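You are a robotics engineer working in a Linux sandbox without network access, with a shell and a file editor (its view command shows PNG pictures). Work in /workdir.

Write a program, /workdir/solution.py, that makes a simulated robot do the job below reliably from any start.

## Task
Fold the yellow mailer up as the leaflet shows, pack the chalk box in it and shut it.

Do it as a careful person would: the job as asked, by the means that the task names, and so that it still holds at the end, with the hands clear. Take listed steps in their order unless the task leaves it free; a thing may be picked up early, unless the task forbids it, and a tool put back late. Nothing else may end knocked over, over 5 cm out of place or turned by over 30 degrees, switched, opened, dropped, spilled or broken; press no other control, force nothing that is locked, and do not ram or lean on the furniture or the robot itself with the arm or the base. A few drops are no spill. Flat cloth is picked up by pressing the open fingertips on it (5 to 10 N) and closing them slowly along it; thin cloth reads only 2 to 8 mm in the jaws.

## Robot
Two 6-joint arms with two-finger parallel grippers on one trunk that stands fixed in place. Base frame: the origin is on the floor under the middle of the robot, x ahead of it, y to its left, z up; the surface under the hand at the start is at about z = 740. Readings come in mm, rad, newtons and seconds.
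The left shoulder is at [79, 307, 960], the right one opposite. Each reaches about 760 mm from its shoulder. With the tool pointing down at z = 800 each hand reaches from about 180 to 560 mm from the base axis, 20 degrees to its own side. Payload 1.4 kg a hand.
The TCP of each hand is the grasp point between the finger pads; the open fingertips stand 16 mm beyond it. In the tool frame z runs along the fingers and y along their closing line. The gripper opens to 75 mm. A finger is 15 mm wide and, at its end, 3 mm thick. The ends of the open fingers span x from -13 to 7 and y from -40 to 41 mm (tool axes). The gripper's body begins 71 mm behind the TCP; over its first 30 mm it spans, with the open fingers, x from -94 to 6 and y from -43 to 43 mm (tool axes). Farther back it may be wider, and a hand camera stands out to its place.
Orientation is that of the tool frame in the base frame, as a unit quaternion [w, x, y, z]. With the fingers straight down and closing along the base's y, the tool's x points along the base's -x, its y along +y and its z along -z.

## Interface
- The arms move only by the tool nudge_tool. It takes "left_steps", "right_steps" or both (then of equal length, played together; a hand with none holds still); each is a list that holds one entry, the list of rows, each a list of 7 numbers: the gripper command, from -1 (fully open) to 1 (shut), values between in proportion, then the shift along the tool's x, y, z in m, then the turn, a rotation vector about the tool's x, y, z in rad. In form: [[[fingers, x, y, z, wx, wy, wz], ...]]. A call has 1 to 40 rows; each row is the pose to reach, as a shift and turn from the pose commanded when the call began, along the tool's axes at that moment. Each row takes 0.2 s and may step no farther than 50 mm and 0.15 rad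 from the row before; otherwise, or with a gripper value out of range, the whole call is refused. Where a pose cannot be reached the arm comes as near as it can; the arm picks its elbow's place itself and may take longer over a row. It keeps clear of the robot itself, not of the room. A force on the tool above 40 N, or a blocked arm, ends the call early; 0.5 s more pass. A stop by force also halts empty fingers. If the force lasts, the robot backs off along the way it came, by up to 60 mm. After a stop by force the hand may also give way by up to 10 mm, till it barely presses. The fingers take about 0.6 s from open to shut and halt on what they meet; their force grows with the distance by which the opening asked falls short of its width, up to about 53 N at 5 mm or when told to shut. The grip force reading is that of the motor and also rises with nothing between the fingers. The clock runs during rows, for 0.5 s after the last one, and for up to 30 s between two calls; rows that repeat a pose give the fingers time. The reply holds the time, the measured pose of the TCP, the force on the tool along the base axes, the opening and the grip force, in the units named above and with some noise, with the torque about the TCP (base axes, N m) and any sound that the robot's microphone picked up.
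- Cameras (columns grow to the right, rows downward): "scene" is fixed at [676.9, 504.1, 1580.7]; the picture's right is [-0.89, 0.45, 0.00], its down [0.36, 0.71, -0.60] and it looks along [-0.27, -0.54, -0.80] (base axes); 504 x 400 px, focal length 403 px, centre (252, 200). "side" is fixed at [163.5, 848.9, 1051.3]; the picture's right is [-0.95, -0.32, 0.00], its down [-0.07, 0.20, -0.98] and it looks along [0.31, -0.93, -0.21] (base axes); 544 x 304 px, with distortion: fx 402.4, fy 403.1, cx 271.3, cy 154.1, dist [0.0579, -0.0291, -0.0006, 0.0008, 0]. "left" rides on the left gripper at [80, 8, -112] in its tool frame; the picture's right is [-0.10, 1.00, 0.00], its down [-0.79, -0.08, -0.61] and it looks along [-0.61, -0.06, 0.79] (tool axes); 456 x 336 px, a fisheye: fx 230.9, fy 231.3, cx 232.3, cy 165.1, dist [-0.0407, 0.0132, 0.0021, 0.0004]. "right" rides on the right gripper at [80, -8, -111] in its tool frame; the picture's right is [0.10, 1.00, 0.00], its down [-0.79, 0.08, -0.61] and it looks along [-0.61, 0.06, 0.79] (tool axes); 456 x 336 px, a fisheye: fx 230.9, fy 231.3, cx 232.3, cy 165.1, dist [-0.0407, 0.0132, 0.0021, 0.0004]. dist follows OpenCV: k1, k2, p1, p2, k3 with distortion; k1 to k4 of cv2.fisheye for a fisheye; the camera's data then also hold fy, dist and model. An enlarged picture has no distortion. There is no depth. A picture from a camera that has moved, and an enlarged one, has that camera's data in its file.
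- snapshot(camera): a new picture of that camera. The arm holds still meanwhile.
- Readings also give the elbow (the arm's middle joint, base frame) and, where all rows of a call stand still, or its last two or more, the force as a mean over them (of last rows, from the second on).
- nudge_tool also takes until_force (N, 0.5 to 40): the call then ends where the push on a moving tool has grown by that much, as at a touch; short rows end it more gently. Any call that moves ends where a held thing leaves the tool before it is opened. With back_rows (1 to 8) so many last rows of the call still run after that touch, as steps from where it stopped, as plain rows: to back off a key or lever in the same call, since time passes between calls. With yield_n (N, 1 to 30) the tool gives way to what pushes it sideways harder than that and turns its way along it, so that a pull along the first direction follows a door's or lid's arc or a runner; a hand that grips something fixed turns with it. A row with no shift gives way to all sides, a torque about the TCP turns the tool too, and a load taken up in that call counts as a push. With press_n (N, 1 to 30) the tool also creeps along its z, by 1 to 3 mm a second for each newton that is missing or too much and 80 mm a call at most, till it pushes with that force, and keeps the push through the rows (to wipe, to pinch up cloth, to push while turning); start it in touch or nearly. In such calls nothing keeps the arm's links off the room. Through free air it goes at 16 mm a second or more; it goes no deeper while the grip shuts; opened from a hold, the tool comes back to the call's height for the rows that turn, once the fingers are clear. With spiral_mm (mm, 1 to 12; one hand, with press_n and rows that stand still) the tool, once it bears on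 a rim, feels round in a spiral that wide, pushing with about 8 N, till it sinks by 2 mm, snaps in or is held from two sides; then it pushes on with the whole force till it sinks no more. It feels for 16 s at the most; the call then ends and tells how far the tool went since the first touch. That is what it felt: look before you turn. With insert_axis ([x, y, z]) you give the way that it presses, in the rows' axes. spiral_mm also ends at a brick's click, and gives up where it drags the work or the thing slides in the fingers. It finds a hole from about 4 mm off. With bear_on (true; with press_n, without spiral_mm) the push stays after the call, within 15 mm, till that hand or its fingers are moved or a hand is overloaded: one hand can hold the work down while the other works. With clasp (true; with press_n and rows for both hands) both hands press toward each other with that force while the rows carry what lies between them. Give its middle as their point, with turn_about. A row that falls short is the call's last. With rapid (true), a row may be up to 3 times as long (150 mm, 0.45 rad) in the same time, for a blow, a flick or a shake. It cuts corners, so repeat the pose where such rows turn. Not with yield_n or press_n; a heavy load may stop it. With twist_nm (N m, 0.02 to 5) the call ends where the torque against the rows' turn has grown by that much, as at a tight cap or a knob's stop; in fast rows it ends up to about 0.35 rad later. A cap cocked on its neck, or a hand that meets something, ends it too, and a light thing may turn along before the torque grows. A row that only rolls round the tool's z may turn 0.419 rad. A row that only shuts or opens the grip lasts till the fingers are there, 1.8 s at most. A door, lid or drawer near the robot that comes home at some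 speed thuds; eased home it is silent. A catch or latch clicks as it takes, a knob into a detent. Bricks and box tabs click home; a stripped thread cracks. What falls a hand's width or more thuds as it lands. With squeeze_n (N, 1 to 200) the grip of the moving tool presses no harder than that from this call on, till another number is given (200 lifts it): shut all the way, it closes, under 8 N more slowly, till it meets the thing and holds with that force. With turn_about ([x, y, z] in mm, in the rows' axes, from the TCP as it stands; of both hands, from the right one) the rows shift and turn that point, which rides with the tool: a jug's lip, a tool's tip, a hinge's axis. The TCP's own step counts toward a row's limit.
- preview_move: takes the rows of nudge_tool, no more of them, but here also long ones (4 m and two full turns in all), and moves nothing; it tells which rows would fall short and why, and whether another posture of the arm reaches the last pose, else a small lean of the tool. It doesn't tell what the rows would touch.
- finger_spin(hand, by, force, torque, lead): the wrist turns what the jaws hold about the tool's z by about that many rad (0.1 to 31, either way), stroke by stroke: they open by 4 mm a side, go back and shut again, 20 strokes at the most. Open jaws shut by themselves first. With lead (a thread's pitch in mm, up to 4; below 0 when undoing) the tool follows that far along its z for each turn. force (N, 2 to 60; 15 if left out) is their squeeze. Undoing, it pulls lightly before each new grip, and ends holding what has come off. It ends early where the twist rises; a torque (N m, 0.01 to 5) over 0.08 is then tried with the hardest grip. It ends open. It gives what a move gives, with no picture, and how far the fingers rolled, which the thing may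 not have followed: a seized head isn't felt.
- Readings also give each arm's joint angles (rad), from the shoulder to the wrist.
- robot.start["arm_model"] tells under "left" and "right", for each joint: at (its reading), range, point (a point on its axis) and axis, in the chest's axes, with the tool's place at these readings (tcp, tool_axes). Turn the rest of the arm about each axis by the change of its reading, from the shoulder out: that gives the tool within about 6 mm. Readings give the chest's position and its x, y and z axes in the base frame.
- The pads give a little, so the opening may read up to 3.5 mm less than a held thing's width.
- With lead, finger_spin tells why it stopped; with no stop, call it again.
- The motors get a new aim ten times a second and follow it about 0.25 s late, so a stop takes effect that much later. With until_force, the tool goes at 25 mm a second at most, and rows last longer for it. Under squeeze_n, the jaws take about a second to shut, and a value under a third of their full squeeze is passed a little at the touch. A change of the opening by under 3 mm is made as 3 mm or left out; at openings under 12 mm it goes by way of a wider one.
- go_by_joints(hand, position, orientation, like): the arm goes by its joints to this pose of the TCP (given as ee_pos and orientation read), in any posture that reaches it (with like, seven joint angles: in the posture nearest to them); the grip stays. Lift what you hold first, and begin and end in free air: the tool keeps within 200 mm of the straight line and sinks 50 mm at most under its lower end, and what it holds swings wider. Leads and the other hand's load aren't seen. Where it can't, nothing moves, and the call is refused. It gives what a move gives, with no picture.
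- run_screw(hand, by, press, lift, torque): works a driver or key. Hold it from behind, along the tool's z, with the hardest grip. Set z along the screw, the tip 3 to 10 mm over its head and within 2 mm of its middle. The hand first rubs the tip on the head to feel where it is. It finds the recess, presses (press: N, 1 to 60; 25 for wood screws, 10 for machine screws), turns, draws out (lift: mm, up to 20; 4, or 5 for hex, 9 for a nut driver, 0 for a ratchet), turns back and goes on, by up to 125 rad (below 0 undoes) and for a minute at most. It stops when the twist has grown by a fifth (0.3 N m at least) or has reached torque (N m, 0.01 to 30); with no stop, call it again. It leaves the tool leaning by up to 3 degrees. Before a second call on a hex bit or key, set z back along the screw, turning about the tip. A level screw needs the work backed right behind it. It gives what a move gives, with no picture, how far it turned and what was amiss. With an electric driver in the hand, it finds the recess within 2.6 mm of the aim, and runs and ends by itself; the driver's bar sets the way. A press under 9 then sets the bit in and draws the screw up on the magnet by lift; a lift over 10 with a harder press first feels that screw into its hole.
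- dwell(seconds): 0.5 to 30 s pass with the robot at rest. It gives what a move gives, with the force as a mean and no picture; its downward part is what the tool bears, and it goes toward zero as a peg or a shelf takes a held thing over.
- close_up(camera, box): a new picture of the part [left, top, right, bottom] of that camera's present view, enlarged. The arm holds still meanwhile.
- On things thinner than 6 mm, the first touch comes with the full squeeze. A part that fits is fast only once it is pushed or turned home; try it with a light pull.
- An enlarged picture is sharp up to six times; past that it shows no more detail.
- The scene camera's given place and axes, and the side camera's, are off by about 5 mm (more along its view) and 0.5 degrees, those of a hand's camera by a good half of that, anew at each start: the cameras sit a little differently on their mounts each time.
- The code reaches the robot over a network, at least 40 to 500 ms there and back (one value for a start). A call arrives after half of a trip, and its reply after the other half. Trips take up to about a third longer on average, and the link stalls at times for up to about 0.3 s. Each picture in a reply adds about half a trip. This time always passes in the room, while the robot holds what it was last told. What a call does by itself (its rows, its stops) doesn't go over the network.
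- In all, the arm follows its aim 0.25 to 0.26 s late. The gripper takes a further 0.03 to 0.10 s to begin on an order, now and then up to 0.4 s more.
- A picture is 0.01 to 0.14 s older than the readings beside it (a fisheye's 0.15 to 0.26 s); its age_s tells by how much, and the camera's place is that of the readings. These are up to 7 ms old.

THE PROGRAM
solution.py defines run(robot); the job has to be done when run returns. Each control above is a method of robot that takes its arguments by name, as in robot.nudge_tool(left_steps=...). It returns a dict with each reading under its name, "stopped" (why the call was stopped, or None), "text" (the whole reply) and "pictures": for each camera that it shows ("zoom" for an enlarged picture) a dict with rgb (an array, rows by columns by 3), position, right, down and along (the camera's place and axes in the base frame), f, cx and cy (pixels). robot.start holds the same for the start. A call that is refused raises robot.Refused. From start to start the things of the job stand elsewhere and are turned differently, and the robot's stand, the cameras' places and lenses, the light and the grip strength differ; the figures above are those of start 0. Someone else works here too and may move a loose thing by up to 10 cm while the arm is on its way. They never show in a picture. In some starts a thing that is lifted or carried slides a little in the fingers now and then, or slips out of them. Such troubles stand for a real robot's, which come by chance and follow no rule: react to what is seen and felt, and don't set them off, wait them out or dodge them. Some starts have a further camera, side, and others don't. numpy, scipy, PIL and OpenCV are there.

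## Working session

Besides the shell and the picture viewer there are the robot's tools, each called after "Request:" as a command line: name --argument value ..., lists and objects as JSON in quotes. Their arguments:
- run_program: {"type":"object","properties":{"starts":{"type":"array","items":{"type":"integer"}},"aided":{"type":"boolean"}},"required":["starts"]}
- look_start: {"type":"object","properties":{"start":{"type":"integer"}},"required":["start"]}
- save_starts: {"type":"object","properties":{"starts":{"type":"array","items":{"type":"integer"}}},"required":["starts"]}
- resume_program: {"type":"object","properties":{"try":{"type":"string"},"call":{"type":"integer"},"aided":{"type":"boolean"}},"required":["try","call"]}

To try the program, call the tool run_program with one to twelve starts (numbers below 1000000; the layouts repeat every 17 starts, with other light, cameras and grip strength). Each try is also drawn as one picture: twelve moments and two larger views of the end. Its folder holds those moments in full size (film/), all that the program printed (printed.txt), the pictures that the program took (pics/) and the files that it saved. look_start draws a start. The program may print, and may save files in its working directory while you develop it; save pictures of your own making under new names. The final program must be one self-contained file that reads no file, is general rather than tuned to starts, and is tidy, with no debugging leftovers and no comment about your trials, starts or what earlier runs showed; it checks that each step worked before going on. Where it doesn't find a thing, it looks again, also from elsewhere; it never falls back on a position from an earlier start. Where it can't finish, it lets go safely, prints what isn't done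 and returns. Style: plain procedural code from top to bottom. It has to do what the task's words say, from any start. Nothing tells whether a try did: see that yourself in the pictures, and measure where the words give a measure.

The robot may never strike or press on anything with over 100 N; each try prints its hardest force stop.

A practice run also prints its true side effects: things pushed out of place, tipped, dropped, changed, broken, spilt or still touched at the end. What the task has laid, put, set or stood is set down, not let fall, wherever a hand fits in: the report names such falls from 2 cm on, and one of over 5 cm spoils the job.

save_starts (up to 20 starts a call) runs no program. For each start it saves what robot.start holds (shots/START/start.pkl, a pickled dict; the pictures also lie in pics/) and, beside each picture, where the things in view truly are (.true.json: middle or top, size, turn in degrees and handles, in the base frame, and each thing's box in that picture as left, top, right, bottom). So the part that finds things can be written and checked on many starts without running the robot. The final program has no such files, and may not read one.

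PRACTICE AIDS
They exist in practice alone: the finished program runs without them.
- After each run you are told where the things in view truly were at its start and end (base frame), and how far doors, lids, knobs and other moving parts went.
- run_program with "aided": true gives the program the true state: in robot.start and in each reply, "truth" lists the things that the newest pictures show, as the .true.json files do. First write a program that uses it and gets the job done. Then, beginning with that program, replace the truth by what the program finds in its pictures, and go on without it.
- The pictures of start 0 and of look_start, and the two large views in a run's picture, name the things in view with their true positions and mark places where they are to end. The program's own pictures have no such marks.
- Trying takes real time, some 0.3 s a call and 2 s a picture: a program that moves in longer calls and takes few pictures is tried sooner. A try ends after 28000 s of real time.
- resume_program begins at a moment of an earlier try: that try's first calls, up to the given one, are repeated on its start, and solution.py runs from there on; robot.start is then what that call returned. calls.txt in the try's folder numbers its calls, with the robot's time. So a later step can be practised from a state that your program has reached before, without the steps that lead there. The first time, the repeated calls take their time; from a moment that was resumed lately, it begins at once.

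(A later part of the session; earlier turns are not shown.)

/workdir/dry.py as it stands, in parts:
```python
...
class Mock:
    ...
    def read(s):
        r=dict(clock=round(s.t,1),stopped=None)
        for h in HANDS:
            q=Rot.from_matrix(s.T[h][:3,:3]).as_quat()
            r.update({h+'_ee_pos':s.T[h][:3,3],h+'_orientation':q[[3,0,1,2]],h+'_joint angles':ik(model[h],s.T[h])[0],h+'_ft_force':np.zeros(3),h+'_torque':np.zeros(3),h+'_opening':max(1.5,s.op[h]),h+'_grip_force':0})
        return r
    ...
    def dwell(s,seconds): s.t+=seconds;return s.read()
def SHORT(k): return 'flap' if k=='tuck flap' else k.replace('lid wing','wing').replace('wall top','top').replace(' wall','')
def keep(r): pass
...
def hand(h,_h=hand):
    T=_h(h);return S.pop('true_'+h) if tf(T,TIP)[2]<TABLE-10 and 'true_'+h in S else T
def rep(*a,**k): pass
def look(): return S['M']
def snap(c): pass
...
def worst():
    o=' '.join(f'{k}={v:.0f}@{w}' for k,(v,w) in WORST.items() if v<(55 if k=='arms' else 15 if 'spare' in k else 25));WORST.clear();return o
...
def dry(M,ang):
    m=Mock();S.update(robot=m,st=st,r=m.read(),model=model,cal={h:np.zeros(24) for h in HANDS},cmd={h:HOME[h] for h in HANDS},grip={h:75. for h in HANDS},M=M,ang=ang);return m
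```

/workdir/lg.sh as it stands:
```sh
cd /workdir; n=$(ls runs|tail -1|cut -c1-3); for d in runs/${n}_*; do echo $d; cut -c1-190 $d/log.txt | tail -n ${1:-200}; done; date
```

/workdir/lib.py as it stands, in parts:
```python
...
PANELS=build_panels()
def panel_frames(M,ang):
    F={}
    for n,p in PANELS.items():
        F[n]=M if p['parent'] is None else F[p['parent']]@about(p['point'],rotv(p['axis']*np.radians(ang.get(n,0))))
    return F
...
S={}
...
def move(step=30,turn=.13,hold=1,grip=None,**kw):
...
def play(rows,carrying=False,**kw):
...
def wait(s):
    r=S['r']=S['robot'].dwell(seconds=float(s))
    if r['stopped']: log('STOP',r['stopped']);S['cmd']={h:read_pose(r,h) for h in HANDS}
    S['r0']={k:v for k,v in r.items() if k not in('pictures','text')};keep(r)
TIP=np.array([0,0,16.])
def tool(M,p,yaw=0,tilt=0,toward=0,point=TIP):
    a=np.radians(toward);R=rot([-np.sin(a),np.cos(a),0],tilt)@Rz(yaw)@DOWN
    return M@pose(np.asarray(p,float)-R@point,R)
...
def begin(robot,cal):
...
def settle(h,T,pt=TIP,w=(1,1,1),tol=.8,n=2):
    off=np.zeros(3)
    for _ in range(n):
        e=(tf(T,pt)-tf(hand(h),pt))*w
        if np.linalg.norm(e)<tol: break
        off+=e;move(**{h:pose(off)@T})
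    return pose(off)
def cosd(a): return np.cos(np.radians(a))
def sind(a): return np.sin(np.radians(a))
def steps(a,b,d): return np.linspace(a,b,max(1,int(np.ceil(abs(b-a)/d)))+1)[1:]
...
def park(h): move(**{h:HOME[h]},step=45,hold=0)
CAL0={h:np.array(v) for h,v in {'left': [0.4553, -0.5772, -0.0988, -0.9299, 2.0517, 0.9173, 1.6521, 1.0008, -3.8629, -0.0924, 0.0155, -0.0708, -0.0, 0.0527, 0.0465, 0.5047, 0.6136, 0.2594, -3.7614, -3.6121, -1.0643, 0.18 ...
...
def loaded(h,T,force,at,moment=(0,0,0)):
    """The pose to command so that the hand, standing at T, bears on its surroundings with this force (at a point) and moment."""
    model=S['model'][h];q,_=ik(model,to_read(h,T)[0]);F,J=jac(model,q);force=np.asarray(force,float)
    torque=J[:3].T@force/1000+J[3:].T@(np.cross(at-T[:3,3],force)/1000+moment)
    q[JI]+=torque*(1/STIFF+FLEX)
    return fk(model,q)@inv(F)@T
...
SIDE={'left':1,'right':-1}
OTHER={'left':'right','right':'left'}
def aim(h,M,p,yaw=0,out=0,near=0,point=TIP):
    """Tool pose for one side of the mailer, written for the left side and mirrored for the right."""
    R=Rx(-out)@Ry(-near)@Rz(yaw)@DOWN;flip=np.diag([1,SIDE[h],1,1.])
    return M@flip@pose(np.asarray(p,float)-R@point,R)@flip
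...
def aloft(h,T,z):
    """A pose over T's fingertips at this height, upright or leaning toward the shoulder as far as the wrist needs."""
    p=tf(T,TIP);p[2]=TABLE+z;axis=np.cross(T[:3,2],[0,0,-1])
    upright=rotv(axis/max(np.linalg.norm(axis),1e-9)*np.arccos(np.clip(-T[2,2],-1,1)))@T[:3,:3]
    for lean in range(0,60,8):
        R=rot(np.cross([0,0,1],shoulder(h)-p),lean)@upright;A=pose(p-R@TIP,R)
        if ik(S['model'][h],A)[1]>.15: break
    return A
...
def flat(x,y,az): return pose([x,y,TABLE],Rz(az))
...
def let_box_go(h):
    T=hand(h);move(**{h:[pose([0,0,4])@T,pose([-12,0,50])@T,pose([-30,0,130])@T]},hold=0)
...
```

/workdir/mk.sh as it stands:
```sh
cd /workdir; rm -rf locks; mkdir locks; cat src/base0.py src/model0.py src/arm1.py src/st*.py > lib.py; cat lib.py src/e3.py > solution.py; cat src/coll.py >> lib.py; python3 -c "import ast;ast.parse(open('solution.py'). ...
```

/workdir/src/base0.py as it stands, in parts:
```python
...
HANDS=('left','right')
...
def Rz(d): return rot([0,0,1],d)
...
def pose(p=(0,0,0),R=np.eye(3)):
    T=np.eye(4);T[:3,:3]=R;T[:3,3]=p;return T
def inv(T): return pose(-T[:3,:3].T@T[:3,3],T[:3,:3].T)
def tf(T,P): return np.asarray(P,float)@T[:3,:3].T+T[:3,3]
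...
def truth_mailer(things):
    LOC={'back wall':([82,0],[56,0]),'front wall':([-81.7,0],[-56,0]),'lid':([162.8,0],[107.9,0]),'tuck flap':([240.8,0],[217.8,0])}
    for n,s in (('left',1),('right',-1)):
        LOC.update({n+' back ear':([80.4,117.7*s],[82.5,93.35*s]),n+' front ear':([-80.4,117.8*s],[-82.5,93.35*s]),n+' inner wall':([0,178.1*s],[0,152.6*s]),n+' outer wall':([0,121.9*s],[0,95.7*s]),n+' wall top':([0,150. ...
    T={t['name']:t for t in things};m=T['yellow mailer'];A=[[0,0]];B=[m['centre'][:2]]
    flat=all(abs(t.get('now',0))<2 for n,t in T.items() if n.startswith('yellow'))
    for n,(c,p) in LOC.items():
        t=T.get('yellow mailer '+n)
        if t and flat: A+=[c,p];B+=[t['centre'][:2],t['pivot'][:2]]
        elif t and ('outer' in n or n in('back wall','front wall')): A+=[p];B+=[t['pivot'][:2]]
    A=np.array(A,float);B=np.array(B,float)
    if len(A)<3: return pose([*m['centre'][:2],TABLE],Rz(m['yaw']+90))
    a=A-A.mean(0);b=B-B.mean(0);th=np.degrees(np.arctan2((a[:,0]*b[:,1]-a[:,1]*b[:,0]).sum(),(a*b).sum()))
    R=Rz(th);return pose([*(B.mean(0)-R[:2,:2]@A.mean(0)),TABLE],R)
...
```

```bash
cd /workdir
tail -4 runs/047_start0/calls.txt; cat > src/st5.py <<'E'
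def say(t,*hs): snap('scene');rep(t,*(hs or HANDS))
def chalk():
    t=[t for t in S['things'] if t['name']=='chalk box'][0];return flat(*t['centre'][:2],(t['yaw']+180)%180)
def pack_chalk(h='right'):
    C=chalk();M=S['M'];G=lambda F,z:tool(F,[0,0,z],0);B=M@pose([-8,0,0],Rz(90))
    move(**{h:[G(C,130),G(C,45)]},grip={h:75},squeeze_n=200);o=settle(h,G(C,45),n=1);move(**{h:o@G(C,6)},step=12)
    move(grip={h:0},squeeze_n=20);rep('grip',h)
    move(**{h:[G(C,90),G(pose([-12,-210,0])@B,95),G(B,95),G(B,70)]},carrying=True);o=settle(h,G(B,70),n=1)
    move(**{h:o@G(B,6)},step=12);say('set',h);move(grip={h:62},squeeze_n=200,hold=2);move(**{h:[o@G(B,80),G(pose([-30,0,0])@B,140)]},hold=0)
def frames(**ang): return panel_frames(S['M'],{'back':S['ang']['back wall'],'lid':S['ang']['lid'],**ang})
def mirrored(h,F,T): flip=np.diag([1,SIDE[h],1,1.]);return F@flip@T@flip
def wing_grip(h,a,back=0,lean=50):
    R=np.array([[-sind(lean),cosd(lean),0],[0,0,-1],[-cosd(lean),-sind(lean),0]]).T
    return mirrored(h,frames(**{h+' wing':a})[h+' wing'],pose([178,112,.8],R)@pose([0,0,-16-back]))
def crease_wings(goal=100):
    move(**{h:[aloft(h,wing_grip(h,0,90),230),wing_grip(h,0,60),wing_grip(h,0)] for h in HANDS},grip={h:40 for h in HANDS},squeeze_n=200)
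    move(grip={h:0 for h in HANDS},hold=2);say('pinch')
    move(**{h:[wing_grip(h,a) for a in steps(0,goal,8)] for h in HANDS},step=10,turn=.149);say('rolled');wait(4)
    move(**{h:[wing_grip(h,a) for a in steps(goal,50,8)] for h in HANDS},step=10,turn=.149,hold=0)
    move(grip={h:30 for h in HANDS},hold=2);move(**{h:wing_grip(h,50,70) for h in HANDS},hold=0);look();rep('wings')
def flap_grip(h,a,back=0):
    R=np.array([[0,1,0],[0,0,-1],[-1,0,0]]).T
    return mirrored(h,frames(flap=a)['flap'],pose([240,15,.8],R)@pose([0,0,-16-back]))
def over_flap(h,s,n,op):
    R=np.array([[0,1,0],[0,0,-1],[-1,0,0]]).T
    return mirrored(h,frames()['lid'],pose([217.6+s,15,n-op/2],R)@pose([0,0,-16]))
def crease_flap(h,goal=105):
    a0=S['ang']['tuck flap'];park(OTHER[h])
    move(**{h:[flap_grip(h,a0,90),flap_grip(h,a0)]},grip={h:40},squeeze_n=200);move(grip={h:0},hold=2);say('pinch',h)
    L=lambda a:loaded(h,flap_grip(h,a),[0,0,-min(9,(a-a0)/4)],tf(frames()['flap'],[217.6,0,0]))
    move(**{h:[L(a) for a in steps(a0,goal,8)]},step=10,turn=.149);say('tilted',h);wait(3)
    move(**{h:[L(a) for a in steps(goal,65,8)]+[flap_grip(h,55)]},step=10,turn=.149,hold=0);move(grip={h:30},hold=2)
    move(**{h:[flap_grip(h,55,50),over_flap(h,65,30,44)]},grip={h:[30,44]},hold=0);look();rep('flap')
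def flatten_flap(h):
    move(**{h:over_flap(h,28,28,44)},step=15);down=np.array([0,0,-1.])
    L=lambda T,N:loaded(h,T,down*N,tf(T,TIP))
    move(**{h:[L(over_flap(h,33*cosd(a)+2,33*sind(a),44),N) for a,N in ((60,1),(75,3),(90,5),(105,7),(120,8),(132,9))]},step=8);say('pushed',h)
    ops=[30,20,12];move(**{h:[L(over_flap(h,s,op-5,op),N) for s,op,N in zip((-26,-29,-30),ops,(7,4,0))]},grip={h:ops},step=4);say('closing',h)
    move(grip={h:0},hold=2);say('flat',h);wait(12)
    move(**{h:[over_flap(h,-28,24,34),over_flap(h,-10,36,46),over_flap(h,60,36,46)]},grip={h:[34,46]},step=10,hold=0);look();rep('flap')
def wing_push(h,a,lid,r=27,s=80,off=0):
    p=tf(inv(S['M'])@frames(lid=lid,**{'left wing':a})['left wing'],[107.9+s,87.4+r,-2-off])
    return aim(h,S['M'],p,0,65,15)
def lower_lid(goal=62):
    l0=S['ang']['lid'];a0=min(S['ang'][h+' lid wing'] for h in HANDS);M=S['M']
    L=lambda h,a,l,N,V:loaded(h,wing_push(h,a,l),M[:3,:3]@[0,-SIDE[h]*N,-V],tf(wing_push(h,a,l),TIP))
    move(**{h:[aloft(h,wing_push(h,a0,l0,off=80),220),wing_push(h,a0,l0,off=40),wing_push(h,a0,l0,off=6)] for h in HANDS},grip={h:0 for h in HANDS})
    move(**{h:[L(h,a,l0,(a-a0)/15,0) for a in steps(a0,102,12)] for h in HANDS},step=8);say('wings in')
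    for l1,l2 in ((l0,20),(20,40),(40,goal)):
        move(**{h:[L(h,102,l,3,1.5) for l in steps(l1,l2,5)] for h in HANDS},step=8);say(f'lid {l2}')
    move(**{h:wing_push(h,90,goal,off=50) for h in HANDS},step=15,hold=0);look();rep('lowered')
def shut_lid(h):
    park(OTHER[h]);l0=S['ang']['lid']
    G=lambda l,off=0:aim(h,S['M'],tf(inv(S['M'])@frames(lid=l)['lid'],[195,0,-1-off]),0,10,10)
    move(**{h:[aloft(h,hand(h),170),G(l0,60),G(l0,8)]},grip={h:0})
    L=lambda l,N:loaded(h,G(l),[0,0,-N],tf(G(l),TIP))
    move(**{h:[L(l,3) for l in steps(l0,78,5)]},step=6);say('78',h)
    move(**{h:[L(l,4) for l in steps(78,93,5)]},step=6);say('93',h)
    move(**{h:L(93,15)},step=8);say('press',h);wait(15);move(**{h:[G(93),G(93,80)]},step=10);wait(3);look();rep('shut')
E
cat > src/e3.py <<'E'
def run(robot):
    begin(robot,CAL0);look()
    try: job()
    except StopIteration: pass
def job():
    let_box_go('right');park('left');move(right=pose([-35,0,0])@aim('right',S['M'],[0,250,140],0,15,10),hold=0);look();pack_chalk();look();crease_wings();crease_flap('right');flatten_flap('right');lower_lid();shut_lid('right')
E
sh mk.sh; cat > d2.py <<'E'
exec(open('dry.py').read());exec(open('src/e3.py').read())
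def chalk(): return flat(452,-290,84)
for cards in (False,True):
    ang={'front wall':86.5,'back wall':86.5,'lid':0,'tuck flap':20,**{f'{h} {e}':90 for h in HANDS for e in('front ear','back ear','outer wall','wall top','inner wall')}}
    M=flat(420,0,0);m=dry(M,ang);m.quiet=True;m.cards=cards
    def go(f,*a,skip=(),**k): m.skip=skip;f(*a);ang.update({n.replace('_',' '):v for n,v in k.items()});print(f.__name__,worst())
    W=['left wing','right wing']
    go(pack_chalk,skip=['floor']);go(crease_wings,skip=W,left_lid_wing=57,right_lid_wing=57);go(crease_flap,'right',skip=['flap'],tuck_flap=58);go(flatten_flap,'right',skip=['flap','lid'],tuck_flap=100)
    go(lower_lid,skip=W+['lid','flap'],lid=58,left_lid_wing=88,right_lid_wing=88);go(shut_lid,'right',skip=PANELS)
E
python3 d2.py
```

```text
358 588.8 s nudge_tool
359 590.2 s nudge_tool
360 591.7 s nudge_tool
361 591.8 s snapshot
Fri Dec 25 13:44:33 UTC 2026
pack_chalk 
crease_wings arms=4@move:194
crease_flap rspare=-261@move:194
flatten_flap rspare=-256@move:194
lower_lid rspare=-251@move:194
shut_lid 
pack_chalk r:front=5@move:194 r:back=20@move:194 r:lid=4@move:194 r:flap=-0@move:194 r:left front ear=18@move:194 r:left back ear=19@move:194 r:left outer=17@move:194 r:left top=16@move:194 r:left inner=16@move:194 r:left wing=7@move:194 r:table=6@move:194
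crease_wings l:lid=19@move:194 l:flap=6@move:194 r:lid=19@move:194 r:flap=6@move:194
crease_flap rspare=-261@move:194 r:front=1@move:194 r:lid=18@move:194 r:left top=23@move:194 r:left inner=23@move:194
flatten_flap rspare=-256@move:194 r:left wing=22@move:194
lower_lid l:left front ear=15@move:194 l:left outer=13@move:194 l:left top=13@move:194 l:left inner=13@move:194 rspare=-251@move:194 r:right front ear=15@move:194 r:right outer=13@move:194 r:right top=13@move:194 r:right inner=13@move:194
shut_lid r:table=7@move:194
```

```bash
cd /workdir && ls && wc -l src/* && cat mk.sh lg2.sh
```

```text
body.py
cal1.py
cal2.py
d1.py
d2.py
dry.py
geo.py
kq.py
lay.py
lg.sh
lg2.sh
lib.py
locks
m.png
mk.sh
mont.py
pics
reach.py
rect.py
rect2.py
runs
shots
solution.py
src
start0
t1.py
t2.py
tab.py
top.py
   99 src/arm0.py
  169 src/arm1.py
   96 src/base0.py
   41 src/coll.py
   25 src/e1.py
   27 src/e2.py
    6 src/e3.py
   47 src/model0.py
   24 src/old_pinch.py
   51 src/st1.py
   43 src/st2.py
   29 src/st3.py
   25 src/st4.py
   59 src/st5.py
  741 total
cd /workdir; rm -rf locks; mkdir locks; cat src/base0.py src/model0.py src/arm1.py src/st*.py > lib.py; cat lib.py src/e3.py > solution.py; cat src/coll.py >> lib.py; python3 -c "import ast;ast.parse(open('solution.py').read())"; date
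sh /workdir/lg.sh $1 | grep -v -E "^[0-9.]+ (down|touch|seat|press|shut|around|free|roll) \|" | sed -E 's/ my-?[0-9.]+//g; s/ op0.0 g[0-9]+//g; s/\.[0-9]?([] ])/\1/g; s/  +/ /g; s/\[ /[/g; s/ \| *$//'
```

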